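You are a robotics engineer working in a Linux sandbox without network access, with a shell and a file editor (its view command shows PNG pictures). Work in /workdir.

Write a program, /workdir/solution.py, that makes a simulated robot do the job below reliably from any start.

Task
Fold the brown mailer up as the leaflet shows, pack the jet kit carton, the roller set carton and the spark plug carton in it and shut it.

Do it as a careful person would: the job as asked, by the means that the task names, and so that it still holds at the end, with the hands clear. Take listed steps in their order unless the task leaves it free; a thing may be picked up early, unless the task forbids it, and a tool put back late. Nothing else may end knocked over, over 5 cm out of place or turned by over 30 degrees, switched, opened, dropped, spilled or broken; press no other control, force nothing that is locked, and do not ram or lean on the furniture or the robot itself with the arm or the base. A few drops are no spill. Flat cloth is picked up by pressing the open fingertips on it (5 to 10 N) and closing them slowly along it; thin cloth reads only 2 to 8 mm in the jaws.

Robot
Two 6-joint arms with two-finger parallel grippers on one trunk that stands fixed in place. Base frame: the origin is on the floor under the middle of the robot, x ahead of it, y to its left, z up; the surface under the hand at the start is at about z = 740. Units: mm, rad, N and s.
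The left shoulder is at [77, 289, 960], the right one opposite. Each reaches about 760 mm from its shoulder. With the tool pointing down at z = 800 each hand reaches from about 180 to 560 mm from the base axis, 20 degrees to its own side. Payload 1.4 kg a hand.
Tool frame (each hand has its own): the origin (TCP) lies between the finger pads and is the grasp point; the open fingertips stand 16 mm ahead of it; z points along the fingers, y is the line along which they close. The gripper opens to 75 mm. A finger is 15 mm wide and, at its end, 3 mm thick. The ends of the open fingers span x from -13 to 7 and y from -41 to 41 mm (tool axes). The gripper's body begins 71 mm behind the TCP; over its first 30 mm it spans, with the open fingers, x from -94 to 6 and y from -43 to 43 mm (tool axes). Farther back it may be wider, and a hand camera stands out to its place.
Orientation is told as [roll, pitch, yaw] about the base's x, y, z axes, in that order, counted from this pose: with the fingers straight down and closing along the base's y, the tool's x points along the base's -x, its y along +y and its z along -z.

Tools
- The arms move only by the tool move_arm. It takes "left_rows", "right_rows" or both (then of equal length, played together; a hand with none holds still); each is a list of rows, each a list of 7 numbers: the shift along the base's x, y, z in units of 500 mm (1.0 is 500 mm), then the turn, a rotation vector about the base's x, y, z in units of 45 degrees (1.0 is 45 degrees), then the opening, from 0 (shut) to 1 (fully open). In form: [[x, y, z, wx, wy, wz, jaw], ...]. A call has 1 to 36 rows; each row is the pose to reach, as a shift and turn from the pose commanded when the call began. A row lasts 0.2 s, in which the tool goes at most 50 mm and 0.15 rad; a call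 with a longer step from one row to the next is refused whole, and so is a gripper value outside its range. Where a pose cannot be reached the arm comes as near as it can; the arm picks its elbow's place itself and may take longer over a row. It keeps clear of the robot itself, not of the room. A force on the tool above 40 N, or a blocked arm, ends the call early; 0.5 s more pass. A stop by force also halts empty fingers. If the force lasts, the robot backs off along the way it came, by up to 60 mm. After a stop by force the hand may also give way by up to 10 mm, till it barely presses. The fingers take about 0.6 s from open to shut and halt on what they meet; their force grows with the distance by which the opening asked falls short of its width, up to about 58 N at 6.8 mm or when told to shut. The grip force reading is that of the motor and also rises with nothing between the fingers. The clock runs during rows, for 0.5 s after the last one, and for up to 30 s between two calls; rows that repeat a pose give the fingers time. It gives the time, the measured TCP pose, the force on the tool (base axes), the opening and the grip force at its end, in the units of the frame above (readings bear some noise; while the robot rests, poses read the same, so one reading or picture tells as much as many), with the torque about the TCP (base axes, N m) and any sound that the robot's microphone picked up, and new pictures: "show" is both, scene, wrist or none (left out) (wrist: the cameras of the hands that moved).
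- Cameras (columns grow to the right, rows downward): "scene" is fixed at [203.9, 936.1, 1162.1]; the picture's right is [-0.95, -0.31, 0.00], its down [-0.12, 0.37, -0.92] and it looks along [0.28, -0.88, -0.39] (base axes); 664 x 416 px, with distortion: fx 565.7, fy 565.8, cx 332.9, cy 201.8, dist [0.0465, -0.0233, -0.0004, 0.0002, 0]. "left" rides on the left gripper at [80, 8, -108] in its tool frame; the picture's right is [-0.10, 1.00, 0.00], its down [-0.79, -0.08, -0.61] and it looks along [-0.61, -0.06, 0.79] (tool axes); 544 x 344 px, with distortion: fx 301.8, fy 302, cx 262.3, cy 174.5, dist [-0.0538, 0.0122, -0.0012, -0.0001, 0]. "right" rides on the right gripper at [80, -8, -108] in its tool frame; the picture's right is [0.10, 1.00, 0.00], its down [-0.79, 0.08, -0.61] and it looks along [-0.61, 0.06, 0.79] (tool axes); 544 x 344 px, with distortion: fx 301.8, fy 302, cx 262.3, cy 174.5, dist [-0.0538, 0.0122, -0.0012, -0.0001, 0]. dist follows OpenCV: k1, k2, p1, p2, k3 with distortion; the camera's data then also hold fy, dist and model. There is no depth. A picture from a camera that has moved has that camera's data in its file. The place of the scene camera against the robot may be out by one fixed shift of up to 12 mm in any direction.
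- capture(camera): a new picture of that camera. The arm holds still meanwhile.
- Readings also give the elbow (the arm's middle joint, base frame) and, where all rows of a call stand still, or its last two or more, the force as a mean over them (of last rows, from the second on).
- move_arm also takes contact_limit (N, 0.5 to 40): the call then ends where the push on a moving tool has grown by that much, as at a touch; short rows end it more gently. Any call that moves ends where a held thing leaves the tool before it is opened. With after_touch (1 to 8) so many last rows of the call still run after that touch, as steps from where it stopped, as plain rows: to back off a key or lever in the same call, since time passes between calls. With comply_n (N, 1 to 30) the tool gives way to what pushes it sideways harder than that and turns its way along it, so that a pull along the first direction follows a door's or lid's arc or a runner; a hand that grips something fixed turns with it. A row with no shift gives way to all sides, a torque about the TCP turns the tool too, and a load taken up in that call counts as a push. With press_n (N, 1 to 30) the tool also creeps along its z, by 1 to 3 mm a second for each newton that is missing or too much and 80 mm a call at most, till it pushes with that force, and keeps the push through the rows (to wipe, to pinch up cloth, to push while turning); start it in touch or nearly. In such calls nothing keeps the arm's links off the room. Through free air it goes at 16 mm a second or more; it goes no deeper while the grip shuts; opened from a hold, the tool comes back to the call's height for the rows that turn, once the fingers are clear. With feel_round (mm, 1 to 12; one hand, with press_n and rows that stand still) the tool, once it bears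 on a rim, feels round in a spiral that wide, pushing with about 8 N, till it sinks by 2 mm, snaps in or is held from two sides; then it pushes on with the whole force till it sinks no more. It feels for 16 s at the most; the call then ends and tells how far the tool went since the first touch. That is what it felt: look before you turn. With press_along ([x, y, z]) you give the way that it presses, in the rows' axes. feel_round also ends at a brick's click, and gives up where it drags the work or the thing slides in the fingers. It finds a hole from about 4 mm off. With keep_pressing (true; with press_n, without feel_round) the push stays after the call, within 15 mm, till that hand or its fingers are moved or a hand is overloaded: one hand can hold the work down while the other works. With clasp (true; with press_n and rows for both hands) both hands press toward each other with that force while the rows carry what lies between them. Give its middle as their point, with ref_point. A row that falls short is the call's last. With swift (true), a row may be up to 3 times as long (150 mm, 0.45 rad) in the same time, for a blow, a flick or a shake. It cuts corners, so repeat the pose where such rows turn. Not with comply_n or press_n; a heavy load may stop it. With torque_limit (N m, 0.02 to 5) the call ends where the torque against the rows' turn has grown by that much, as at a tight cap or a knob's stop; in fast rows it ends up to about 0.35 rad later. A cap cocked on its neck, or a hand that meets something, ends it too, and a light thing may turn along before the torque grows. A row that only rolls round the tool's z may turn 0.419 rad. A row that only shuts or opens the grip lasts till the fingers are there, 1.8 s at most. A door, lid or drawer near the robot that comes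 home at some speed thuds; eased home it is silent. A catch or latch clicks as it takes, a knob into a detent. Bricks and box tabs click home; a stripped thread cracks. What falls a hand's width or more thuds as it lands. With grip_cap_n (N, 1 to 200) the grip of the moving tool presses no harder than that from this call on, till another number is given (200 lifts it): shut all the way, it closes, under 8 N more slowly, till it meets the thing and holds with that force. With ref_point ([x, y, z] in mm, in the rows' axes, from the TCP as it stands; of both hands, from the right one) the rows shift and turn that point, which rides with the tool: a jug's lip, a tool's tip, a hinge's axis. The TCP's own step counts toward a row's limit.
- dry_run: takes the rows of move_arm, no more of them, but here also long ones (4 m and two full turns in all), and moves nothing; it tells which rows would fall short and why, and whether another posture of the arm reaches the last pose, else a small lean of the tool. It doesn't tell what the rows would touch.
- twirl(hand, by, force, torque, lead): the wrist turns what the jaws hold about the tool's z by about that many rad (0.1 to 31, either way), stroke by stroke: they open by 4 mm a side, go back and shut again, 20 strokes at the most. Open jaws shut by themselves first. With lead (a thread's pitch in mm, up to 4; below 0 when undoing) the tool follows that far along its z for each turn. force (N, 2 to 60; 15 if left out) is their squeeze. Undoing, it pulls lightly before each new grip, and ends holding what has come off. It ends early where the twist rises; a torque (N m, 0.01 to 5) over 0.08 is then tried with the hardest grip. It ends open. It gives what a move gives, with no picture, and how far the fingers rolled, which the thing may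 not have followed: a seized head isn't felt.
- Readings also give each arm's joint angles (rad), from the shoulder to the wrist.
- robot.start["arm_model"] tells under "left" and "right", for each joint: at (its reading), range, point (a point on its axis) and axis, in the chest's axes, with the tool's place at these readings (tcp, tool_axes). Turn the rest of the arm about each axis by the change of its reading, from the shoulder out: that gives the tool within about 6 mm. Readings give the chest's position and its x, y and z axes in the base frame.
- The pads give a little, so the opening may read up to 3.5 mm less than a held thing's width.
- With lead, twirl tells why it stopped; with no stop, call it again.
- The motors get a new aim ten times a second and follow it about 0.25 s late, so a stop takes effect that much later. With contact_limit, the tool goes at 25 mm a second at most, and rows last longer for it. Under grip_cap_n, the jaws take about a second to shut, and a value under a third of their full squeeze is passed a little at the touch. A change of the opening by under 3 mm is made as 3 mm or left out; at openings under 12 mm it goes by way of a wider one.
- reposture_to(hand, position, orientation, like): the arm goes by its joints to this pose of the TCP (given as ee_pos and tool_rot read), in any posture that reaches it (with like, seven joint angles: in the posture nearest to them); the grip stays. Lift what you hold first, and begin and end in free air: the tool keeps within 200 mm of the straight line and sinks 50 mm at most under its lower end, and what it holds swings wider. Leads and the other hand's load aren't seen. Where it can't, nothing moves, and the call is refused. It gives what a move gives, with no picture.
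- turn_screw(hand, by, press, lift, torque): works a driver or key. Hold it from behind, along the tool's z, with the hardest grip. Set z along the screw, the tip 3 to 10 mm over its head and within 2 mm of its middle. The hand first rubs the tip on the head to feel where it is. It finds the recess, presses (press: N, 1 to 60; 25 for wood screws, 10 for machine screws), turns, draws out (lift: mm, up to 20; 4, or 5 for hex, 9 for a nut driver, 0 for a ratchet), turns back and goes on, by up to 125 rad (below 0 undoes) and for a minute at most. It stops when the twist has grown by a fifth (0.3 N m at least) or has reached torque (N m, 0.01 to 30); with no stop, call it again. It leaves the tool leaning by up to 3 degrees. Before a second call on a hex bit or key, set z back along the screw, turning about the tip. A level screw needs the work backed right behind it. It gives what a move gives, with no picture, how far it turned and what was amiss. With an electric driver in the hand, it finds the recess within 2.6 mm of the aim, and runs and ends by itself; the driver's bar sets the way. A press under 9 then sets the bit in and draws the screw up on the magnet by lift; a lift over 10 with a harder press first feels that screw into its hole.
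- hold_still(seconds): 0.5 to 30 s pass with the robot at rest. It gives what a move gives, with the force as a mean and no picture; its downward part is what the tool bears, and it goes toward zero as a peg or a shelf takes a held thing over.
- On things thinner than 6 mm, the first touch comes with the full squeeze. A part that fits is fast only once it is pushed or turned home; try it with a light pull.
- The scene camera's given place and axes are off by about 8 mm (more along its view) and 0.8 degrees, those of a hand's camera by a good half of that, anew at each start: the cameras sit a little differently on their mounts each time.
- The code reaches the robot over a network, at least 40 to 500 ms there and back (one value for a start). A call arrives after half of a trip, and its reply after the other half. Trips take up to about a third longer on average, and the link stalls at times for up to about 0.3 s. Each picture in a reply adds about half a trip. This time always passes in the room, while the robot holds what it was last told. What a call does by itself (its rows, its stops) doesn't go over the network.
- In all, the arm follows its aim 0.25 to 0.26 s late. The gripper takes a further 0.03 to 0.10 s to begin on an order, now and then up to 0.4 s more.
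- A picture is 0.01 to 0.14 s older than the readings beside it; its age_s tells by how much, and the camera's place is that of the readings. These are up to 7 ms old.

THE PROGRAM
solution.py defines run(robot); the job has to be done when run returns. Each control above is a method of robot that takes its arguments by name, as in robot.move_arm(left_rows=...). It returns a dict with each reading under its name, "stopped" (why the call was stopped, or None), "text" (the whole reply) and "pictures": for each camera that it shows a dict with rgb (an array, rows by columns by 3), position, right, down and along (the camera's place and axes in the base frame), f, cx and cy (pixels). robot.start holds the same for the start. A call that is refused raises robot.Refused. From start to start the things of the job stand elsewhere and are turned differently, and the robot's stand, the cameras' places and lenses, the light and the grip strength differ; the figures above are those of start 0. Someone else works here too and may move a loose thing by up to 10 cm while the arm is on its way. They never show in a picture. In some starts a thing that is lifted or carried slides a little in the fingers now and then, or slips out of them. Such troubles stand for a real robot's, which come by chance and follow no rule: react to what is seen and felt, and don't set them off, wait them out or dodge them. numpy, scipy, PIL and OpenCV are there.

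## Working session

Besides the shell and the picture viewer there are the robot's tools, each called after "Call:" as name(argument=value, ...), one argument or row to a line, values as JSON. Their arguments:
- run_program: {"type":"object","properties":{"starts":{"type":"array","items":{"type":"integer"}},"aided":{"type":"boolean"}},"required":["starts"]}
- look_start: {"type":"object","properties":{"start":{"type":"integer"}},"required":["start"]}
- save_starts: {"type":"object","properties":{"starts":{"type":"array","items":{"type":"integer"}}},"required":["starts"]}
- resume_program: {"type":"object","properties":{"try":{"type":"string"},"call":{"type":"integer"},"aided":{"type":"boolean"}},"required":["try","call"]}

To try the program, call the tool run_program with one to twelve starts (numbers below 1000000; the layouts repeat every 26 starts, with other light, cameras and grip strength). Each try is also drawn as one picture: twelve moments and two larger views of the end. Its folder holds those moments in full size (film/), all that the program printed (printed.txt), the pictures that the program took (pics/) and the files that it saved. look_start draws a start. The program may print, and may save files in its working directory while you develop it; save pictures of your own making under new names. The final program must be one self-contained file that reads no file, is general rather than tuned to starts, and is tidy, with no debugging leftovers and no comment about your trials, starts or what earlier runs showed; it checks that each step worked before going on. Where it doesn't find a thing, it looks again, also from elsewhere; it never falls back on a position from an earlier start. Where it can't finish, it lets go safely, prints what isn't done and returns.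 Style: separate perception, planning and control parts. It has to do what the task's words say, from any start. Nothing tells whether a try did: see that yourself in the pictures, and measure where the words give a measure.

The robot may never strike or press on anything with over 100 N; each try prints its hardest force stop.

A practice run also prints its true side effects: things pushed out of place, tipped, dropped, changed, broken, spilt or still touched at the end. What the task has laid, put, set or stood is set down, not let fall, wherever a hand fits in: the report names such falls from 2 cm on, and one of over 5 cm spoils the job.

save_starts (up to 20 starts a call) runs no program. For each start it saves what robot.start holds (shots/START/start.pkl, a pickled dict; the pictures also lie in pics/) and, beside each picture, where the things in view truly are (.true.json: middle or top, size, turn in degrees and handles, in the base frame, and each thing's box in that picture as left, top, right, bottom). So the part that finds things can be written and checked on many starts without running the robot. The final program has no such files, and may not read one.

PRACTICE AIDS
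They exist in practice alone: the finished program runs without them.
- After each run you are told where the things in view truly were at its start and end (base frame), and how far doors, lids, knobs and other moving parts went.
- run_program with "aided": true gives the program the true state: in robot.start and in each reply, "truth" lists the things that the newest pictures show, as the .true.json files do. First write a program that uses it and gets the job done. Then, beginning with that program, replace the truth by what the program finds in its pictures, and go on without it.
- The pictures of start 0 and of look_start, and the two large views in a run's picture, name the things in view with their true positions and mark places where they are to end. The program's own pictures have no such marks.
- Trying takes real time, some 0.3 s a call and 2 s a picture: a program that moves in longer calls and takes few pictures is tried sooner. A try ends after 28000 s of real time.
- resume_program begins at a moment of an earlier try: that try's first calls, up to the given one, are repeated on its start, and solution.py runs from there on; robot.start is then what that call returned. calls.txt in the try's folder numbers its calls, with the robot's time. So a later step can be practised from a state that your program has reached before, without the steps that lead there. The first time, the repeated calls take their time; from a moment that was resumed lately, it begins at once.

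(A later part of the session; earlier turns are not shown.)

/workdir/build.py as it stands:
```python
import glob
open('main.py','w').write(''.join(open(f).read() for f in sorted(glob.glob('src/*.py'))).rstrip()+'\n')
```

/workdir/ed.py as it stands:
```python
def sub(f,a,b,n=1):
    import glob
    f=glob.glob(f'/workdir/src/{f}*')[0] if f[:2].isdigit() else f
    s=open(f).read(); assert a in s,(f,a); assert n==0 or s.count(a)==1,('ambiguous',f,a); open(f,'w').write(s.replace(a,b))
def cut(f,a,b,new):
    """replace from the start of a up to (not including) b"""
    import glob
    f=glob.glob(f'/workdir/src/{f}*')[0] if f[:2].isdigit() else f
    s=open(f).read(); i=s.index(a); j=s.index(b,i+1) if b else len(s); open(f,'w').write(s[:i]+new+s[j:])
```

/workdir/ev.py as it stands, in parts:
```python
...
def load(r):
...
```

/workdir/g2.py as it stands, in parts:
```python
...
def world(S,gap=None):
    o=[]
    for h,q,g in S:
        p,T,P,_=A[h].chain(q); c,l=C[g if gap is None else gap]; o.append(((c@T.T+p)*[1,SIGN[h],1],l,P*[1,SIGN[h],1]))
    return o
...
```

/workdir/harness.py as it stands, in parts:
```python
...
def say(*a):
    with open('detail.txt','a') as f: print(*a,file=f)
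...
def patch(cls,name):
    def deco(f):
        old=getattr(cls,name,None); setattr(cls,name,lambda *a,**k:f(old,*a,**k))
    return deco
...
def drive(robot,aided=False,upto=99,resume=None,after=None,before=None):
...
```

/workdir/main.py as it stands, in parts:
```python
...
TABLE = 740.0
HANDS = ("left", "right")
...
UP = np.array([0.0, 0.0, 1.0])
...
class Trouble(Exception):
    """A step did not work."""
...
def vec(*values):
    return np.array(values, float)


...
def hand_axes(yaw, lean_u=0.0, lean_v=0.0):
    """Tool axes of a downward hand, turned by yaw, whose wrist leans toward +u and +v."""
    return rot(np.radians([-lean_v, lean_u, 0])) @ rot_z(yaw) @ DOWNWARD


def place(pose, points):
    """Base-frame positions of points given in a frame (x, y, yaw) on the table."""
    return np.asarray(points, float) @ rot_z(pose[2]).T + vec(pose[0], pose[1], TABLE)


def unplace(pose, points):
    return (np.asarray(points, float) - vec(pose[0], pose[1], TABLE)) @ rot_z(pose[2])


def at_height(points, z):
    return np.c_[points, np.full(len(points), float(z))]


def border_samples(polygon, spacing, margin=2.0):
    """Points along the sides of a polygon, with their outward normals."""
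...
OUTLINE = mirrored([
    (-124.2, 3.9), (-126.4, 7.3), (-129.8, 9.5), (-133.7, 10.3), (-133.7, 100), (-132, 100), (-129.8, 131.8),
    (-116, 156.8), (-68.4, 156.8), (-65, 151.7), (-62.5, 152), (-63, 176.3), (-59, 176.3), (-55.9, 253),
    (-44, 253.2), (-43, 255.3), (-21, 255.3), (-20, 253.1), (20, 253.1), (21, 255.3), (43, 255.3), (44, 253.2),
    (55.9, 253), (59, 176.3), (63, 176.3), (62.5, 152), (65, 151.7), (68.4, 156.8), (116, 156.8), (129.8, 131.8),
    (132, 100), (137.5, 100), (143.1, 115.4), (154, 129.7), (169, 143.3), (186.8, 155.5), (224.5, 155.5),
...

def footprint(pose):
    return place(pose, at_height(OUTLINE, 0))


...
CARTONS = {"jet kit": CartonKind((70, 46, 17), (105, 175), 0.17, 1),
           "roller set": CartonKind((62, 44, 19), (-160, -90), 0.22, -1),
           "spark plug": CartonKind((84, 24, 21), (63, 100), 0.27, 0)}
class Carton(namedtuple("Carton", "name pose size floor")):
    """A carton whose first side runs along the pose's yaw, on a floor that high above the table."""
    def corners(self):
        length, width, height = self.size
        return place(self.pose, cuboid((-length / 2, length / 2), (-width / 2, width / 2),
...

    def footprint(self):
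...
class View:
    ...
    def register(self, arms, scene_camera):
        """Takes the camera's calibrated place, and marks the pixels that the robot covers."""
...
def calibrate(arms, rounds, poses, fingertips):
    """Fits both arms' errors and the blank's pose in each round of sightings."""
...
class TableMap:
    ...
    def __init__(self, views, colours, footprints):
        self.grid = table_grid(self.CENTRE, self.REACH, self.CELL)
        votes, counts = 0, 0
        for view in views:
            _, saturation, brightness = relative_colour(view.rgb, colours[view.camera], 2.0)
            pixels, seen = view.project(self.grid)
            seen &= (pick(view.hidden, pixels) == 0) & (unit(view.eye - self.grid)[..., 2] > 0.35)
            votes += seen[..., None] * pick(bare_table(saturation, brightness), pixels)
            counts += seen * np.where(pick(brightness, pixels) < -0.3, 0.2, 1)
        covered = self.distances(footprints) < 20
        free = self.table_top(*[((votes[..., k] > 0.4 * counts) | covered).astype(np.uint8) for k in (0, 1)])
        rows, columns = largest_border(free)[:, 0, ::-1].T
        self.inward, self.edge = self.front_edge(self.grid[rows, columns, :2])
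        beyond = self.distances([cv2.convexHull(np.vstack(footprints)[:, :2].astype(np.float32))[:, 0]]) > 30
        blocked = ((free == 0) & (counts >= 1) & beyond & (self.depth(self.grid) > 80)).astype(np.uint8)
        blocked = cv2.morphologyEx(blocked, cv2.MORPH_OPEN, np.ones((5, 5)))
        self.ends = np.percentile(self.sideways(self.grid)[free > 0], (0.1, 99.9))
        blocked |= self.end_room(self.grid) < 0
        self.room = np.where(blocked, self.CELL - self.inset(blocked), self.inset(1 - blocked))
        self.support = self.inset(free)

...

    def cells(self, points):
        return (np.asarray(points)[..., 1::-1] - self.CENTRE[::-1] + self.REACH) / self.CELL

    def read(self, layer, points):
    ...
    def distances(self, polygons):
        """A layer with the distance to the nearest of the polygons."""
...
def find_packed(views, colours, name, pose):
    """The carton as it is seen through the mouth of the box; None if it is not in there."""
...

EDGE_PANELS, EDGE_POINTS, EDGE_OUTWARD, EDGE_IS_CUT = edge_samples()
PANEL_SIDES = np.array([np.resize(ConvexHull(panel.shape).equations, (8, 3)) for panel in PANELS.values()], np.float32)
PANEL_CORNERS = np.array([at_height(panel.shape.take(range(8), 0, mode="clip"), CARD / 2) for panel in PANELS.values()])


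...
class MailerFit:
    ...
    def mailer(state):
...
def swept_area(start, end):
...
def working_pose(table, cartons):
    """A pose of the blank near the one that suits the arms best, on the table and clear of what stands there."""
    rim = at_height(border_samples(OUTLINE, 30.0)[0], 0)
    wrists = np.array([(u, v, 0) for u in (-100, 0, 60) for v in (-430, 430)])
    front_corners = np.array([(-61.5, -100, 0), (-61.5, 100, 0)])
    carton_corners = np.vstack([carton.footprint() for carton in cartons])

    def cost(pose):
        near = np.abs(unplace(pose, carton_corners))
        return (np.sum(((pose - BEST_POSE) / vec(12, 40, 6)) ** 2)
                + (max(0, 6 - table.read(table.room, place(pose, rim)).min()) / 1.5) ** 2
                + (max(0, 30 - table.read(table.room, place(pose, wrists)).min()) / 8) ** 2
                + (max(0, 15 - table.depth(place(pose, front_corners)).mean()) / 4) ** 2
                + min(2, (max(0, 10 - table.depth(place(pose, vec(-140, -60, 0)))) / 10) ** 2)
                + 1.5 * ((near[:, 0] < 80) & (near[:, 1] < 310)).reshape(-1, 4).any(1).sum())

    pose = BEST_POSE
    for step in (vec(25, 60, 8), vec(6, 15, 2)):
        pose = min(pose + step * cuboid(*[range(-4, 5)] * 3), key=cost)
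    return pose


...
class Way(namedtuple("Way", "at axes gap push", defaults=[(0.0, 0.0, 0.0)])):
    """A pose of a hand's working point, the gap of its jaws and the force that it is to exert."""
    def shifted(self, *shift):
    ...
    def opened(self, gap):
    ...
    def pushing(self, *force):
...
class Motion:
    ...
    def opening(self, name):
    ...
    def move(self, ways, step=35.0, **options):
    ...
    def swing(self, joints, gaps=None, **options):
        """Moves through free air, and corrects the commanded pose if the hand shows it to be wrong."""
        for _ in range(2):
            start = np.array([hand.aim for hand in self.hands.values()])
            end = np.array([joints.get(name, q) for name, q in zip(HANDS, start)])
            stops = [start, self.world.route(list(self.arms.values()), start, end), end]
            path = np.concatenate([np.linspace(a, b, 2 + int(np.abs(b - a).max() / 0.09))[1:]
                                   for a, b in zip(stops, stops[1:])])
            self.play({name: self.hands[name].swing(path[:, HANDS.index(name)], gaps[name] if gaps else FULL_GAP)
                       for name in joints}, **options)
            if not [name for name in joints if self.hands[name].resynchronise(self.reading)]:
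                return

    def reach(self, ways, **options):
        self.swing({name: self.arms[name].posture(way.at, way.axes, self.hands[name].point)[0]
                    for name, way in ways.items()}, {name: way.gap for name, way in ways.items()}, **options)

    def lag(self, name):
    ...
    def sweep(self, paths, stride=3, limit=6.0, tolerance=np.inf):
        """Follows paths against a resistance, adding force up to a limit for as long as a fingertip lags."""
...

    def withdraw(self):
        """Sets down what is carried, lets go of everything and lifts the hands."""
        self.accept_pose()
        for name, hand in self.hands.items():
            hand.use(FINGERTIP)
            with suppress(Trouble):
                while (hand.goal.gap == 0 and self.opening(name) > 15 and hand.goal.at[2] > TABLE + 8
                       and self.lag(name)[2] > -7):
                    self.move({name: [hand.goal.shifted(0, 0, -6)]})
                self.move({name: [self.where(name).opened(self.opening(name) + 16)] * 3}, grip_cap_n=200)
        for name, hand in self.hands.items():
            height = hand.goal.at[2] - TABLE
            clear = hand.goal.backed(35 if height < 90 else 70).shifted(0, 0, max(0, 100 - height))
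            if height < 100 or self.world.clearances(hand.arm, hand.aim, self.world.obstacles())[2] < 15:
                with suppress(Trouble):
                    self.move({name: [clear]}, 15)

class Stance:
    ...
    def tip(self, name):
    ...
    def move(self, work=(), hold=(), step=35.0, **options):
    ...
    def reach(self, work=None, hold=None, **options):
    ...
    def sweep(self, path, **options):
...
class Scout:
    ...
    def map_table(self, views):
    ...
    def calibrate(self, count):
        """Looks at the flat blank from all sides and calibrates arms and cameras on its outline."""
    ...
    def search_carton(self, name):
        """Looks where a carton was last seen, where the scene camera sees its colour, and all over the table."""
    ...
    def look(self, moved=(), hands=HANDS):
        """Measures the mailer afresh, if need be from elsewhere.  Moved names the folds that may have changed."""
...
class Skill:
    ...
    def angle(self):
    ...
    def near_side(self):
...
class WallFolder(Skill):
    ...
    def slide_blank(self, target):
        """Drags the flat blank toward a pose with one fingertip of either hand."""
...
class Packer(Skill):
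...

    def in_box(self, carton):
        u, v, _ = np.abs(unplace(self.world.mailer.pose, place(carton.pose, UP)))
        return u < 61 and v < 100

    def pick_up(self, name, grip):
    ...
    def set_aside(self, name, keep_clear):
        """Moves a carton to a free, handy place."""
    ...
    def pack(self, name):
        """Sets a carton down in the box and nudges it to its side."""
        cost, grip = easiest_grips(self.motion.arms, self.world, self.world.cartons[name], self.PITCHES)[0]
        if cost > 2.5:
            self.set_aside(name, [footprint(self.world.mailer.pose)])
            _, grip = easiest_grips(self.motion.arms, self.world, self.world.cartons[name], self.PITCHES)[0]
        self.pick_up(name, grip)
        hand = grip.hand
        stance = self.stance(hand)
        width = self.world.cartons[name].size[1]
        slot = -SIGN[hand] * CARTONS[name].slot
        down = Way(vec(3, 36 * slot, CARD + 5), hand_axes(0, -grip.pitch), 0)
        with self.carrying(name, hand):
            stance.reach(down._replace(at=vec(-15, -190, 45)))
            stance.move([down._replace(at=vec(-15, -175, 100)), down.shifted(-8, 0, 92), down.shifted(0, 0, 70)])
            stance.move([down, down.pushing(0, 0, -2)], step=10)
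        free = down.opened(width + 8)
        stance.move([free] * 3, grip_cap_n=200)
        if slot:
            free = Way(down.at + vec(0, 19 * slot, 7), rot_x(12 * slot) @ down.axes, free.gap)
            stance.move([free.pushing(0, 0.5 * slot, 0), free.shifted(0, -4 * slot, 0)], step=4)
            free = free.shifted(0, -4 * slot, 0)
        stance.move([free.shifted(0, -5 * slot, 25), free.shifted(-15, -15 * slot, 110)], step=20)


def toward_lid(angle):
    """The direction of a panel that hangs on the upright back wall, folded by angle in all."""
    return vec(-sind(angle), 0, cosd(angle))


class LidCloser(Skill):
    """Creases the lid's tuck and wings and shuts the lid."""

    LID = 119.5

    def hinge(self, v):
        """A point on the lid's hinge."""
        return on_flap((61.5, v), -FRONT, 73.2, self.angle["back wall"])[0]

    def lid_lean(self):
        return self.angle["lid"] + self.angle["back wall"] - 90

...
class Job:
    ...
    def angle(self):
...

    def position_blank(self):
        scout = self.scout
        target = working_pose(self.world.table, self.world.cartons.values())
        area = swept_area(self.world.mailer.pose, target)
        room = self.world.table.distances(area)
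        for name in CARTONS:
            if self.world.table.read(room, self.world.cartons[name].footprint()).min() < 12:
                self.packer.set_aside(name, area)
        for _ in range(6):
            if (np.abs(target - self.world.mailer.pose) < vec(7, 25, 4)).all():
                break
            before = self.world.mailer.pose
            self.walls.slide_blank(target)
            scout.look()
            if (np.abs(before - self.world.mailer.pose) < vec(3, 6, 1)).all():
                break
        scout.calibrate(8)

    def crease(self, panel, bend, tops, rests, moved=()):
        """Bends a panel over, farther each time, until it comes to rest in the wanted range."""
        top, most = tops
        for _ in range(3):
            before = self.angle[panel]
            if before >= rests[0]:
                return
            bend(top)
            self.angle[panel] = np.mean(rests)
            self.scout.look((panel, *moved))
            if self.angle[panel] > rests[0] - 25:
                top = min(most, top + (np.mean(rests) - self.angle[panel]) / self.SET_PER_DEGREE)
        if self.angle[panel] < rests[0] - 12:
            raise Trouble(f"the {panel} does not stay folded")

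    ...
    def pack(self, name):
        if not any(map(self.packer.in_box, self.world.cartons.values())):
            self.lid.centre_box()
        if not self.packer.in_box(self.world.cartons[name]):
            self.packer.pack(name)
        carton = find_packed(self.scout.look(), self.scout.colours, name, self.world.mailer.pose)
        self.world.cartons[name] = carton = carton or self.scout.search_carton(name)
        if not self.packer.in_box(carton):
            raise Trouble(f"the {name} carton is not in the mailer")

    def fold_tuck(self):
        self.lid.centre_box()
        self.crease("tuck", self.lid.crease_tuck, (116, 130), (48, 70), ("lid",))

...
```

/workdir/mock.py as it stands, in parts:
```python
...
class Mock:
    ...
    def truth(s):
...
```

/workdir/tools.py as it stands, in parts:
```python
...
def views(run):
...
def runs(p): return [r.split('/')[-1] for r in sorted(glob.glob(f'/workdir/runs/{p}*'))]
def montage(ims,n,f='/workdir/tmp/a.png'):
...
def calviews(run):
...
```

View /workdir/tmp/a.png

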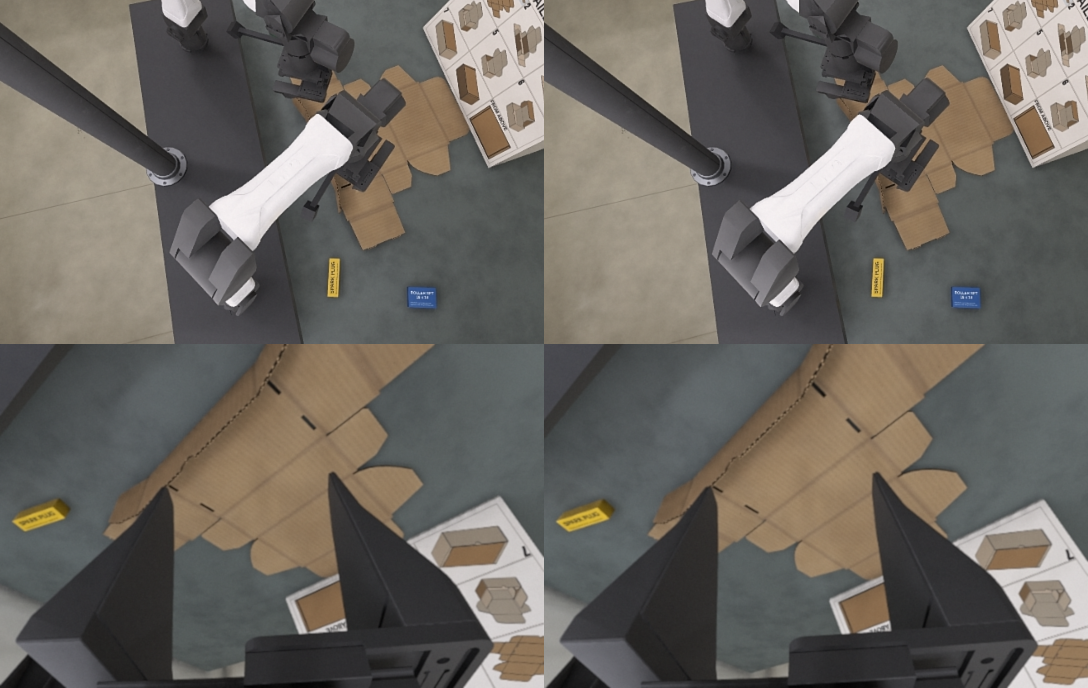

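```bash
cd /workdir && cat > t27.py <<'E'
import glob,pickle,sys,harness as H
from main import *
rim=at_height(border_samples(OUTLINE,30.0)[0],0); rim=rim[rim[:,0]>200]
for f in sorted(sum([glob.glob(f'runs/{p}*/states.pkl') for p in sys.argv[1:]],[])):
    S=pickle.load(open(f,'rb'))
    if len(S)<3: continue
    try: j=[pickle.loads(S[k]['job']) for k in (0,1,2)]
    except Exception as e: continue
    t=j[1].world.table; tgt=working_pose(t,j[0].world.cartons.values()); p=j[1].world.mailer.pose
    r=lambda p:t.read(t.room,place(p,rim)).min()
    n=int(f.split('start')[1].split('/')[0])
    if r(p)<25: print(f.split('/')[1][:3],n,'L%d'%(n%26),tgt,'%.0f'%r(tgt),p,'%.0f'%r(p),'bw%.0f l%.0f'%(j[2].world.mailer.angle['back wall'],j[2].world.mailer.angle['lid']))
E
python3 t27.py 065 066 067 069; grep -n "def pick" -A8 src/30_view.py
```

```text
78:def pick(image, pixels):
79-    """Interpolated values of an image at an array of pixels."""
80-    flat = pixels.reshape(-1, 2).astype(np.float32)
81-    padded = np.resize(flat, (len(flat) // 256 + 1, 256, 2)) if len(flat) else np.zeros((1, 1, 2), np.float32)
82-    values = cv2.remap(image, padded, None, cv2.INTER_LINEAR, borderMode=cv2.BORDER_REPLICATE)
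83-    return values.reshape((-1,) + image.shape[2:])[:len(flat)].reshape(pixels.shape[:-1] + image.shape[2:])
84-
85-
86-def table_grid(centre, reach, cell, z=TABLE):
```

```bash
cd /workdir && sed -i 's/except Exception as e: continue/except Exception as e: print(f,e); continue/; s/if r(p)<25/if r(p)<45/' t27.py && python3 t27.py 065 066 067 069 | cut -c1-150
```

```text
(no output)
```

```bash
cd /workdir && sed -i 's/^from main import \*/from main import *\nfrom builtins import print/; s/if r(p)<45/if r(p)<25/' t27.py && python3 t27.py 065 066 067 069 | cut -c1-150; rm -f detail.txt
```

```text
065 133 L3 [386.  45.   2.] 7 [383.8  -4.8  -0.3] 0 bw16 l-1
065 140 L10 [398. -90.   4.] 14 [400.1 -91.7   1.9] 10 bw15 l-0
065 144 L14 [386.  30.   0.] 0 [351.   75.8  -7.8] 0 bw16 l-1
065 180 L24 [386. -15.   0.] 0 [351.6 -25.6   6.6] 0 bw17 l-1
066 161 L5 [ 379. -105.   16.] 22 [394.2 -49.1   3.4] 2 bw17 l-1
066 162 L6 [ 342. -225.  -24.] 5 [381.5  53.1  -1.6] -104 bw15 l-1
066 163 L7 [317.   0.  -6.] 3 [390.2   5.7  -3.6] -69 bw16 l-1
066 164 L8 [360. -45.  14.] 4 [385.7 -31.4  -2.9] -66 bw16 l-1
066 166 L10 [ 367. -150.   12.] 6 [399.9 -90.9   2.1] -35 bw15 l0
066 179 L23 [ 360. -135.   -4.] 3 [382.6  24.9   1.6] -120 bw17 l-2
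067 193 L11 [373.  15.   0.] 5 [370.8  16.   -3.3] 5 bw16 l-1
067 199 L17 [379. -15.   4.] 6 [381.4 -15.5   4.2] 4 bw16 l-1
067 200 L18 [386.  30.   0.] 20 [385.8  34.    1.7] 21 bw15 l-0
067 202 L20 [386.   0.  -2.] 6 [381.5  -1.7  -1.6] 10 bw16 l-1
067 207 L25 [386.   0.   0.] 23 [388.8   0.6   3.5] 20 bw16 l-1
069 230 L22 [367.  30.  -2.] 5 [362.   25.6   1.3] 6 bw8 l-3
069 232 L24 [355. -15.   4.] 5 [352.1 -12.8   6.8] 7 bw16 l-1
069 256 L22 [367.  30.  -2.] 5 [363.2  28.    0.4] 6 bw8 l-3
069 258 L24 [355. -45.   2.] 5 [354.  -43.4   3.2] 7 bw15 l-1
069 282 L22 [367.  30.  -2.] 5 [356.  -16.6   1.8] 12 bw15 l-1
069 284 L24 [355. -15.   4.] 5 [351.  -12.8   6.9] 8 bw16 l-1
```

```bash
cd /workdir && cat tools.py | head -50; grep -l "TableMap" t*.py
```

```text
import sys,pickle,glob; sys.path.insert(0,'/workdir')
from main import *
import main as M
np.set_printoptions(precision=1,suppress=True,linewidth=200)
def log(run): return pickle.load(open(f'/workdir/runs/{run}/log.pkl','rb'))
def views(run):
    out=[]
    with open(f'/workdir/runs/{run}/views.pkl','rb') as f:
        while True:
            try: d=pickle.load(f)
            except EOFError: return out
            d['pic']['rgb']=cv2.imdecode(d['pic']['rgb'],1)
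            if 'r' not in d: d['r']={**{h+'_joint angles':np.insert(d['joints'] if h==d['cam'] else d['q'][h],2,0) for h in HANDS},'left_opening':75,'right_opening':75}
            v=View(d['cam'],dict(d['r'],pictures={d['cam']:d['pic']})); v.d=d; out.append(v)
def runs(p): return [r.split('/')[-1] for r in sorted(glob.glob(f'/workdir/runs/{p}*'))]
def montage(ims,n,f='/workdir/tmp/a.png'):
    h=max(i.shape[0] for i in ims); w=max(i.shape[1] for i in ims); ims=[cv2.copyMakeBorder(i,0,h-i.shape[0],0,w-i.shape[1],0) for i in ims]
    ims+=[0*ims[0]]*(-len(ims)%n); cv2.imwrite(f,np.vstack([np.hstack(ims[i:i+n]) for i in range(0,len(ims),n)])[...,::-1])
def calviews(run):
    L=log(run); return L,[v.register(L['arms'],L['scene']) for v in views(run)]
Arm.sag=0.0; Arm.drift=np.zeros(3); Arm.drift_limit=0.0
def recal(run):
    """scout of an old run with the present arm model"""
    s=pickle.loads(pickle.load(open(f'/workdir/runs/{run}/states.pkl','rb'))[1]['job']).scout; old=copy.deepcopy(s.arms); s.old=(old,s.round_poses[-1])
    for a in s.arms.values():
        if not hasattr(a,'nominal'): a.mount=a.nominal_mount; a.offset=np.zeros(6); a.nominal=copy.copy(a)
    s.round_poses,s.miss=calibrate(s.arms,s.rounds,s.round_poses,s.fingertips); return s
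t12.py
```

```bash
cd /workdir && cat > t28.py <<'E'
"""rebuild table maps of logged runs; room at the pose that was used, and the target now"""
from tools import *
import harness as H
from builtins import print
rim=at_height(border_samples(OUTLINE,8.0)[0],0); ims=[]
for run in sum([runs(p) for p in sys.argv[1:]],[]):
    try: S=pickle.load(open(f'runs/{run}/states.pkl','rb'))
    except Exception: continue
    if len(S)<3: continue
    j=[pickle.loads(S[k]['job']) for k in (0,1,2)]; s=j[0].scout
    V=[v.register(s.arms,s.scene_camera) for v in views(run) if 7<v.d['call']<=S[0]['call'] and v.camera!='scene']
    s.map_table(V); t=s.world.table; tgt=working_pose(t,j[0].world.cartons.values()); p=j[1].world.mailer.pose
    r=lambda p:t.read(t.room,place(p,rim)).min(); n=int(run.split('start')[1])
    print(run[:3],n,'L%d'%(n%26),tgt,'%.0f'%r(tgt),'| used',p,'%.0f'%r(p),'| start %.0f'%r(j[0].world.mailer.pose),'bw%.0f'%j[2].world.mailer.angle['back wall'])
    im=np.dstack([(t.support>0)*120+(t.room<=0)*130,(t.support>0)*120,(t.support>0)*120]).astype(np.uint8); K=3
    im=cv2.resize(im,None,fx=K,fy=K,interpolation=0)
    for q,c in ((j[0].world.mailer.pose,(255,255,0)),(p,(0,255,0)),(tgt,(0,200,255))): cv2.polylines(im,[np.round((t.cells(footprint(q))+.5)*K).astype(np.int32)],True,c)
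    im=im[130*K:290*K,100*K:260*K].copy(); cv2.putText(im,run,(3,14),0,.5,(255,255,255)); ims.append(im)
montage(ims[:6],3)
E
python3 t28.py 069
```

```text
069 230 L22 [367.  30.  -2.] 4 | used [362.   25.6   1.3] 6 | start 30 bw8
069 232 L24 [355. -15.   4.] 3 | used [352.1 -12.8   6.8] 6 | start 38 bw16
069 256 L22 [367.  30.  -2.] 1 | used [363.2  28.    0.4] 6 | start 31 bw8
069 258 L24 [355. -45.   2.] 5 | used [354.  -43.4   3.2] 7 | start 38 bw15
069 282 L22 [367.  30.  -2.] 4 | used [356.  -16.6   1.8] 12 | start 31 bw15
069 284 L24 [355. -15.   4.] 3 | used [351.  -12.8   6.9] 7 | start 38 bw16
```

View /workdir/tmp/a.png

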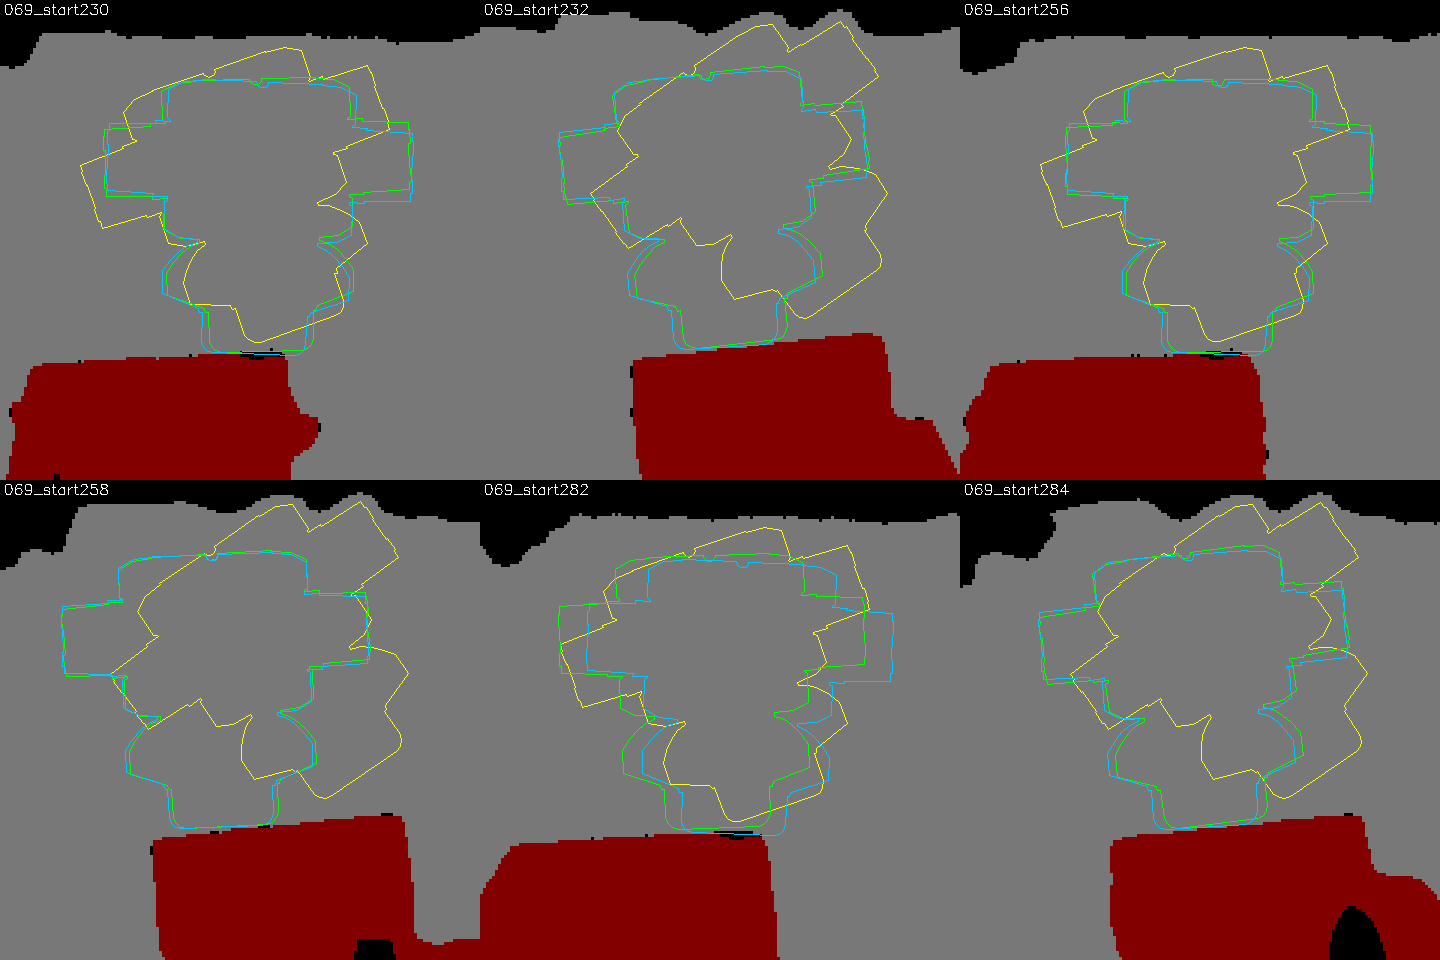

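```bash
cd /workdir && cat > tmp/e.py <<'E'
from ed import *
sub('35','[:, 0]]) > 30\n','[:, 0]]) > 18\n')
sub('25','''def footprint(pose):
    return place(pose, at_height(OUTLINE, 0))
''','''EDGE_POINTS = at_height(border_samples(OUTLINE, 12.0)[0], 0)


def footprint(pose):
    return place(pose, at_height(OUTLINE, 0))
''')
sub('25','''66.9)])


EDGE_POINTS''','''66.9)])
EDGE_POINTS''')
sub('35','''    def cells(self, points):''','''    def blank_room(self, pose):
        """How far the flat blank keeps from what stands on the table."""
        return self.read(self.room, place(pose, EDGE_POINTS)).min()

    def cells(self, points):''')
sub('50','''    rim = at_height(border_samples(OUTLINE, 30.0)[0], 0)
''','')
sub('50','(max(0, 6 - table.read(table.room, place(pose, rim)).min()) / 1.5) ** 2','max(0, 9 - table.blank_room(pose)) ** 2')
sub('50','for step in (vec(25, 60, 8), vec(6, 15, 2)):','for step in (vec(25, 60, 8), vec(6, 15, 2), vec(1.5, 4, 0.5)):')
cut('90','    def position_blank(self):','    def crease(','''    def position_blank(self):
        scout, world, table = self.scout, self.world, self.world.table
        target = working_pose(table, world.cartons.values())
        area = swept_area(world.mailer.pose, target)
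        room = table.distances(area)
        for name in CARTONS:
            if table.read(room, world.cartons[name].footprint()).min() < 12:
                self.packer.set_aside(name, area)
        for _ in range(6):
            before = world.mailer.pose
            if (np.abs(target - before) < vec(7, 25, 4)).all() and table.blank_room(before) > 7:
                break
            self.walls.slide_blank(target)
            scout.look()
            if (np.abs(before - world.mailer.pose) < vec(3, 6, 1)).all():
                break
        scout.calibrate(8)

''')
E
PYTHONPATH=. python3 tmp/e.py && python3 build.py && python3 t28.py 069 067 066 065 | cut -c1-110; rm -f detail.txt
```

```text
069 230 L22 [356.5 -44.    1.5] 9 | used [362.   25.6   1.3] 2 | start 18 bw8
069 232 L24 [353.5 -52.    4. ] 9 | used [352.1 -12.8   6.8] 6 | start 38 bw16
069 256 L22 [356.5 -12.    2. ] 9 | used [363.2  28.    0.4] 1 | start 19 bw8
069 258 L24 [353.5 -59.    4.5] 9 | used [354.  -43.4   3.2] 7 | start 38 bw15
069 282 L22 [356.5 -44.    1.5] 9 | used [356.  -16.6   1.8] 9 | start 19 bw15
069 284 L24 [353.5 -52.    4. ] 9 | used [351.  -12.8   6.9] 7 | start 38 bw16
067 187 L5 [392. -52.   5.] 207 | used [393.5 -63.4   2.4] 189 | start 32 bw17
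067 192 L10 [395.  -94.    4.5] 181 | used [398.9 -93.2   1.6] 185 | start 67 bw16
067 193 L11 [367.  15.  -3.] 9 | used [370.8  16.   -3.3] 5 | start 30 bw16
067 194 L12 [386.    3.   -0.5] 38 | used [389.2  16.1  -2.8] 33 | start 20 bw16
067 197 L15 [393.5 -22.    2. ] 70 | used [395.7 -26.8  -0.2] 69 | start 36 bw16
067 199 L17 [373.  -7.   3.] 9 | used [381.4 -15.5   4.2] 2 | start 19 bw16
067 200 L18 [386.  26.   0.] 21 | used [385.8  34.    1.7] 21 | start 72 bw15
067 201 L19 [396.5  45.    2. ] 61 | used [398.9  43.2  -1.2] 62 | start 51 bw16
067 202 L20 [381.5   0.   -1.5] 9 | used [381.5  -1.7  -1.6] 9 | start 47 bw16
067 203 L21 [387.5  15.    0.5] 86 | used [392.   18.2   3. ] 80 | start 52 bw16
067 205 L23 [384.5  15.   -1. ] 70 | used [384.   23.9   0.2] 57 | start 63 bw16
067 207 L25 [386.   0.   0.] 23 | used [388.8   0.6   3.5] 20 | start 22 bw16
066 161 L5 [392.  -49.    4.5] 207 | used [394.2 -49.1   3.4] 204 | start 27 bw17
066 162 L6 [386.   41.   -0.5] 48 | used [381.5  53.1  -1.6] 51 | start 55 bw15
066 163 L7 [389.   4.   1.] 59 | used [390.2   5.7  -3.6] 62 | start 57 bw16
066 164 L8 [386. -30.   0.] 40 | used [385.7 -31.4  -2.9] 41 | start 28 bw16
066 166 L10 [395.  -94.    4.5] 174 | used [399.9 -90.9   2.1] 174 | start 68 bw15
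066 179 L23 [384.5  15.   -2.5] 73 | used [382.6  24.9   1.6] 47 | start 64 bw17
065 133 L3 [386.   0.   0.] 13 | used [383.8  -4.8  -0.3] 16 | start 54 bw16
065 140 L10 [393.5 -94.    4.5] 175 | used [400.1 -91.7   1.9] 175 | start 68 bw15
065 144 L14 [349.5  72.   -4.5] 9 | used [351.   75.8  -7.8] 9 | start 53 bw16
065 180 L24 [353.5 -59.    3. ] 8 | used [351.6 -25.6   6.6] 8 | start 40 bw17
```

```bash
cd /workdir && cat t16.py; python3 t16.py 067 | cut -c1-200 | head -40
```

```text
from tools import *
for r in [x for p in sys.argv[1:] for x in runs(p)]:
    L,V=calviews(r); D={v.d['call']:v for v in V}; o=[]
    for k in L.get('looks',[]):
        if k['step'].startswith('pack'):
            vs=[D[c] for c in k['calls'] if D[c].camera in HANDS]; pose=k['got'].pose
            for n in CARTONS:
                t=vs[-1].d['truth'].get(n+' carton'); c=find_packed(vs,L['colours'],n,pose); inside=t and (np.abs(unplace(pose,vec(*t['centre'])))[:2]<[60,95]).all()
                if inside or c: o.append(round(np.linalg.norm(c.pose[:2]-t['centre'][:2])) if c and t else (k['calls'][0],n[0],c is None))
    print(r[9:],*o,end='; ')
187 2 4 4 2 3 2 4 3; 192 4 3 1 2 1 1; 193 3 3 1 2 1 1; 194 1 0 2 2 2 3; 197 4 4 0 2 1 2; 199 4 3 1 3 1 2; 200 1 1 0 1 1 1; 201 2 0 1 1 2 0; 202 2 2 1 2 1 0; 203 0 2 2 2 2 1; 205 1 2 5 3 5 3; 207 3 2 1
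```

```bash
cd /workdir && cat > t29.py <<'E'
from tools import *
for r in [x for p in sys.argv[1:] for x in runs(p)]:
    L,V=calviews(r); D={v.d['call']:v for v in V}; o=[]
    for k in L.get('looks',[]):
        if k['step'].startswith('pack'):
            vs=[D[c] for c in k['calls'] if D[c].camera in HANDS]; pose=k['got'].pose
            for n in CARTONS:
                if n not in k['step']: continue
                t=vs[-1].d['truth'].get(n+' carton'); c=find_packed(vs,L['colours'],n,pose)
                if c and t:
                    P=unplace(pose,c.corners()); T=unplace(pose,Carton(n,vec(*t['centre'][:2],t['yaw']),CARTONS[n].size,3).corners())
                    o.append('%s v%.0f/%.0f u%.0f/%.0f h%.0f'%(n[0],abs(P[:,1]).max(),abs(T[:,1]).max(),P[:,0].min(),T[:,0].min(),c.size[2]))
    print(r[9:],*o,sep=' | ')
E
python3 t29.py 067 066
```

```text
187 | j v78/79 u-36/-35 h17 | r v75/71 u-31/-31 h19 | s v13/14 u-42/-41 h21
192 | j v77/74 u-41/-37 h17 | r v78/76 u-39/-36 h19 | s v14/13 u-40/-40 h21
193 | j v80/77 u-36/-35 h17 | r v71/72 u-27/-27 h19 | s v13/12 u-44/-42 h21
194 | j v79/79 u-37/-36 h17 | r v75/74 u-28/-30 h19 | s v13/13 u-39/-38 h21
197 | j v77/75 u-38/-35 h17 | r v73/74 u-27/-27 h19 | s v13/14 u-36/-35 h21
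199 | j v77/78 u-35/-31 h17 | r v72/71 u-29/-29 h19 | s v14/15 u-35/-34 h21
200 | j v80/80 u-35/-36 h17 | r v74/75 u-34/-34 h19 | s v12/14 u-44/-44 h24
201 | j v78/76 u-37/-36 h17 | r v77/75 u-32/-32 h19 | s v12/14 u-40/-40 h24
202 | j v79/77 u-38/-36 h17 | r v72/74 u-30/-31 h19 | s v14/14 u-40/-40 h21
203 | j v77/78 u-33/-34 h17 | r v75/72 u-31/-32 h19 | s v14/15 u-42/-41 h21
205 | j v80/81 u-39/-39 h17 | r v72/70 u-29/-33 h19 | s v14/15 u-39/-41 h21
207 | j v77/76 u-38/-36 h17 | r v71/72 u-27/-28 h19 | s v13/13 u-44/-43 h24
161 | j v77/77 u-40/-36 h17 | r v81/75 u-36/-32 h19 | s v14/13 u-37/-37 h21
162 | j v79/77 u-40/-38 h17 | r v73/72 u-29/-32 h19 | s v12/12 u-30/-31 h21
163 | j v78/76 u-36/-34 h17 | r v72/71 u-25/-27 h19 | s v11/13 u-39/-38 h24
164 | j v75/75 u-37/-38 h17 | r v73/72 u-28/-31 h19 | s v12/15 u-40/-40 h24
166 | j v79/75 u-39/-38 h17 | r v75/75 u-28/-32 h19 | s v22/17 u-47/-48 h21
179
```

```bash
cd /workdir && cat > tmp/e.py <<'E'
from ed import *
sub('85','''    def in_box(self, carton):
        u, v, _ = np.abs(unplace(self.world.mailer.pose, place(carton.pose, UP)))
        return u < 61 and v < 100
''','''    def middle(self, carton):
        """The middle of a carton's top in the mailer's frame."""
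        return unplace(self.world.mailer.pose, place(carton.pose, UP * (carton.floor + carton.size[2])))

    def in_box(self, carton):
        return (np.abs(self.middle(carton)[:2]) < (61, 100)).all()

    def way_home(self, carton):
        """The shift that would take a carton to its place in the box."""
        return (vec(2, 52 * CARTONS[carton.name].slot, 0) - self.middle(carton)) * [1, 1, 0]
''')
sub('85','''free.shifted(-15, -15 * slot, 110)], step=20)
''','''free.shifted(-15, -15 * slot, 110)], step=20)

    def settle(self, carton):
        """Slides a carton in the box toward its place with the fingertips on its top."""
        stance = self.stance(self.near_side())
        start, shift = stance.mirror @ self.middle(carton), stance.mirror @ self.way_home(carton)

        def finger(at):
            at = np.clip(at, (-16, -74, 0), (14, 74, 200))
            return Way(at, hand_axes(0, -30, -at[1] / 7), 0)

        above = finger(np.r_[start[:2], 62])
        stance.reach(above.shifted(-15, 0, 60))
        stance.move([above], step=20)
        self.motion.lower(stance.worker, step=4, firmness=6)
        touch = np.r_[above.at[:2], stance.tip(stance.worker)[2]]
        stance.sweep([finger(at).pushing(0, 0, -4) for at in np.linspace(touch, touch + shift, 6)], limit=3)
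        stance.move([finger(touch + shift), finger(touch + shift).shifted(-15, 0, 100)], step=20)
''')
sub('60','''    def withdraw(self):''','''    def lower(self, name, step, firmness):
        """Lowers a hand until it bears on something, and trails its goal by firmness, or is near the table."""
        hand = self.hands[name]
        while hand.goal.at[2] > TABLE + 8 and self.lag(name)[2] > -firmness:
            self.move({name: [hand.goal.shifted(0, 0, -step)]})

    def withdraw(self):''')
sub('60','''                while (hand.goal.gap == 0 and self.opening(name) > 15 and hand.goal.at[2] > TABLE + 8
                       and self.lag(name)[2] > -7):
                    self.move({name: [hand.goal.shifted(0, 0, -6)]})
''','''                if hand.goal.gap == 0 and self.opening(name) > 15:
                    self.lower(name, step=6, firmness=7)
''')
cut('90','''        carton = find_packed(''','''    def fold_tuck''','''        for _ in range(2):
            carton = self.check_packed(name)
            if np.linalg.norm(self.packer.way_home(carton)) < 14:
                return
            self.packer.settle(carton)
        self.check_packed(name)

    def check_packed(self, name):
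        carton = find_packed(self.scout.look(), self.scout.colours, name, self.world.mailer.pose)
        self.world.cartons[name] = carton = carton or self.scout.search_carton(name)
        if not self.packer.in_box(carton):
            raise Trouble(f"the {name} carton is not in the mailer")
        return carton

''')
E
PYTHONPATH=. python3 tmp/e.py; grep -n "left the tool" -B3 -A3 runs/06[5-7]*/detail.txt | grep -i "pack\|set_aside\|carrying" | head
```

```text
runs/067_start187/detail.txt-81-packed [-1.  54.9  1. ] Carton(name='jet kit', pose=array([400.5, -10.5,   1.8]), size=(70, 46, 17), floor=3.0)
runs/067_start187/detail.txt-82-# 11 pack the roller set carton call 377 t None
runs/067_start187/detail.txt:84: > 385 pack:2114 stopped in row 9 (right hand): the held thing left the tool; the commanded pose is now the measured one
```

```bash
cd /workdir && cat > tmp/e.py <<'E'
from ed import *
cut('85','''        def finger(at):
            at = np.clip''','''

def toward_lid''','''        def finger(at):
            u, v = np.clip(at[:2], (-16, -74), (14, 74))
            return Way(vec(u, v, at[2]), hand_axes(0, -30, -v / 7), 0)

        above = finger(np.r_[start[:2], max(62, start[2] + 12)])
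        stance.reach(above.shifted(-15, 0, 60))
        stance.move([above], step=20)
        self.motion.lower(stance.worker, step=4, firmness=6)
        touch = np.r_[above.at[:2], stance.tip(stance.worker)[2]]
        stance.sweep([finger(at).pushing(0, 0, -4) for at in np.linspace(touch, touch + shift, 6)], limit=3)
        stance.move([finger(touch + shift), finger(touch + shift).shifted(-15, 0, 100)], step=20)
''')
E
PYTHONPATH=. python3 tmp/e.py; cat > tmp/sol_slip.py <<'E'
"""dev only: lets one carton go over the box, to practise the recovery"""
import sys; sys.path.insert(0,"/workdir")
from harness import *
N=int(os.getcwd().split('start')[-1]) if 'start' in os.getcwd() else 0
SL=dict(name=list(M.CARTONS)[N%3],v=[-85,-70,-55,-36][N//3%4])
@patch(M.Stance,'move')
def _(old,s,work=(),*a,**k):
    if s.motion.carrying and len(work)==3 and SL and SL['name'] in OPT['step']:
        w=work[0]._replace(at=M.vec(-10,SL['v'],100)); say('SLIP',dict(SL)); SL.clear()
        old(s,[work[0],w]); s.motion.carrying=False; old(s,[w.opened(60)]*3); old(s,[w]*3); raise M.Trouble('test slip')
    return old(s,work,*a,**k)
@patch(M.Job,'check_packed')
def _(old,s,name):
    c=old(s,name); t=s.motion.robot.truth.get(name+' carton')
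    say('packed',s.packer.middle(c),'\n  true',*((M.unplace(s.world.mailer.pose,M.vec(*t['centre'])),t.get('yaw'),t.get('tilt')) if t else ())); return c
def run(robot): drive(robot,aided=False)
E
cat mock.py | head -60
```

```text
"""kinematics-only stand-in that draws a flat blank and the cartons, fakes the folds and checks clearances: python3 mock.py START [UPTO]"""
import sys,pickle,os,json,copy
sys.path.insert(0,'/workdir')
import harness as H
from main import *
import main as M; del print
from scipy.spatial import ConvexHull,cKDTree
_S={}
def handpts(gap,h):
    k=(round(gap/5)*5,h)
    if k not in _S:
        cy=8*SIGN[h]; out=[]; rg=np.random.default_rng(0)
        for P in hand_shape(k[0])+[cuboid((-78,-10),(-34,34),(-101,-215)),cuboid((-10,85),(cy-6,cy+6),(-117,-128)),cuboid((72,102),(cy-14,cy+14),(-105,-136))]:
            out+=list(P)
            for t in ConvexHull(P).simplices:
                a,b,c=P[t]; out+=list(rg.dirichlet([.5]*3,int(np.linalg.norm(np.cross(b-a,c-a))/120))@P[t])
        _S[k]=np.array(out)
    return _S[k]
EQ={n:ConvexHull(p.shape).equations for n,p in PANELS.items()}
class Mock:
    class Refused(Exception): pass
    def __init__(s,n):
        s.start=pickle.load(open(f'shots/{n}/start.pkl','rb')); s.r=dict(s.start); s.A={h:Arm(s.start,h) for h in HANDS}; s.c={h:a.read_pose(s.start) for h,a in s.A.items()}; s.n=0
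        for a in s.A.values(): a.nominal.MARGIN=(0,0)
        T={t['name']:t for c in('scene','left','right') for t in json.load(open(f'shots/{n}/pics/000_{c}.true.json'))['things']}
        T.setdefault('spark plug carton',dict(centre=[330,-330],yaw=20)); T.setdefault('jet kit carton',dict(centre=[330,450],yaw=70)); m=T['brown mailer']; s.m=Mailer(vec(*m['centre'][:2],wrap(m['yaw']+90)))
        s.C={k:Carton(k,vec(*T[k+' carton']['centre'][:2],T[k+' carton']['yaw']),v.size,0.) for k,v in CARTONS.items()}; s.held={}; s.warn={}
        s.start['truth']=s.truth(); s.start['pictures']={c:s.capture(c)['pictures'][c] for c in CAMERAS}
    def truth(s):
        F=s.m.frames()
        return [dict(name='brown mailer',centre=[*s.m.pose[:2],741],yaw=s.m.pose[2]-90,tilt=s.m.tilt)]+[dict(name=n,now=a,pivot=F[n][0]@vec(*H.pivot(n),1.5)+F[n][1]) for n,a in s.m.angle.items() if n!='base']
    def note(s,what,d):
        k=(H.where(),what); s.warn[k]=min(s.warn.get(k,99),round(d))
    def check(s,q,gap,moving):
        free=any(f.name=='swing' for f in H.traceback.extract_stack()); X={}
        for h,a in s.A.items():
            p,R=a.forward(q[h]); L=handpts(gap[h],h); X[h]=L@R.T+p
            if h not in moving: continue
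            if a.trunk_clearance(q[h])<float(os.environ.get('TR',8)): s.note(h[0]+' trunk',a.trunk_clearance(q[h]))
            Y=X[h] if free else X[h][L[:,2]<-25]
            if free and Y[:,2].min()<TABLE+15: s.note(h[0]+' table',Y[:,2].min()-TABLE)
            if free:
                for n,(Q,t) in s.m.frames().items():
                    x=(Y-t)@Q; d=np.hypot(np.maximum((x[:,:2]@EQ[n][:,:2].T+EQ[n][:,2]).max(1),0),x[:,2]-1.5).min()-1.5
                    if d<12: s.note(h[0]+' '+n,d)
        d=arm_clearance(s.A["left"],q["left"],s.A["right"],q["right"])
        if d<12: s.note('arms',d)
    def move_arm(s,left_rows=None,right_rows=None,**kw):
        r=dict(s.r); r['text']=''; r['stopped']=None; s.n+=1; r['heard']='click' if kw.get('grip_cap_n')==5 else None; R_={h:w for h,w in(('left',left_rows),('right',right_rows)) if w}
        assert len({len(w) for w in R_.values()})==1; N=len(left_rows or right_rows); assert 1<=N<=36
        q={h:np.array(r[h+'_joint angles'])[Arm.JOINTS] for h in HANDS}; gap={h:r[h+'_opening'] for h in HANDS}; c0=dict(s.c)
        for i in range(N):
            for h,rows in R_.items():
                w=rows[i]; p=c0[h][0]+500*np.array(w[:3]); R=rot(np.array(w[3:6])*np.pi/4)@c0[h][1]
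                assert np.linalg.norm(p-s.c[h][0])<=50 and np.linalg.norm(rotvec(R@s.c[h][1].T))<=.15 and 0<=w[6]<=1
                q[h],e=s.A[h].nominal.descend(p,R,np.zeros(3),q[h]); s.c[h]=(p,R); gap[h]=75*w[6]
                if e>3: s.note(h[0]+' ROBOT-IK',-e)
            if i%2 or i==N-1: s.check({h:x+s.A[h].error(x) for h,x in q.items()},gap,R_)
        for h in R_:
            p,R=s.c[h]; r[h+'_ee_pos']=p; r[h+'_tool_rot']=Rotation.from_matrix(R@DOWNWARD).as_euler('xyz'); r[h+'_joint angles']=np.insert(q[h],2,0); tip=p+16*R[:,2]
```

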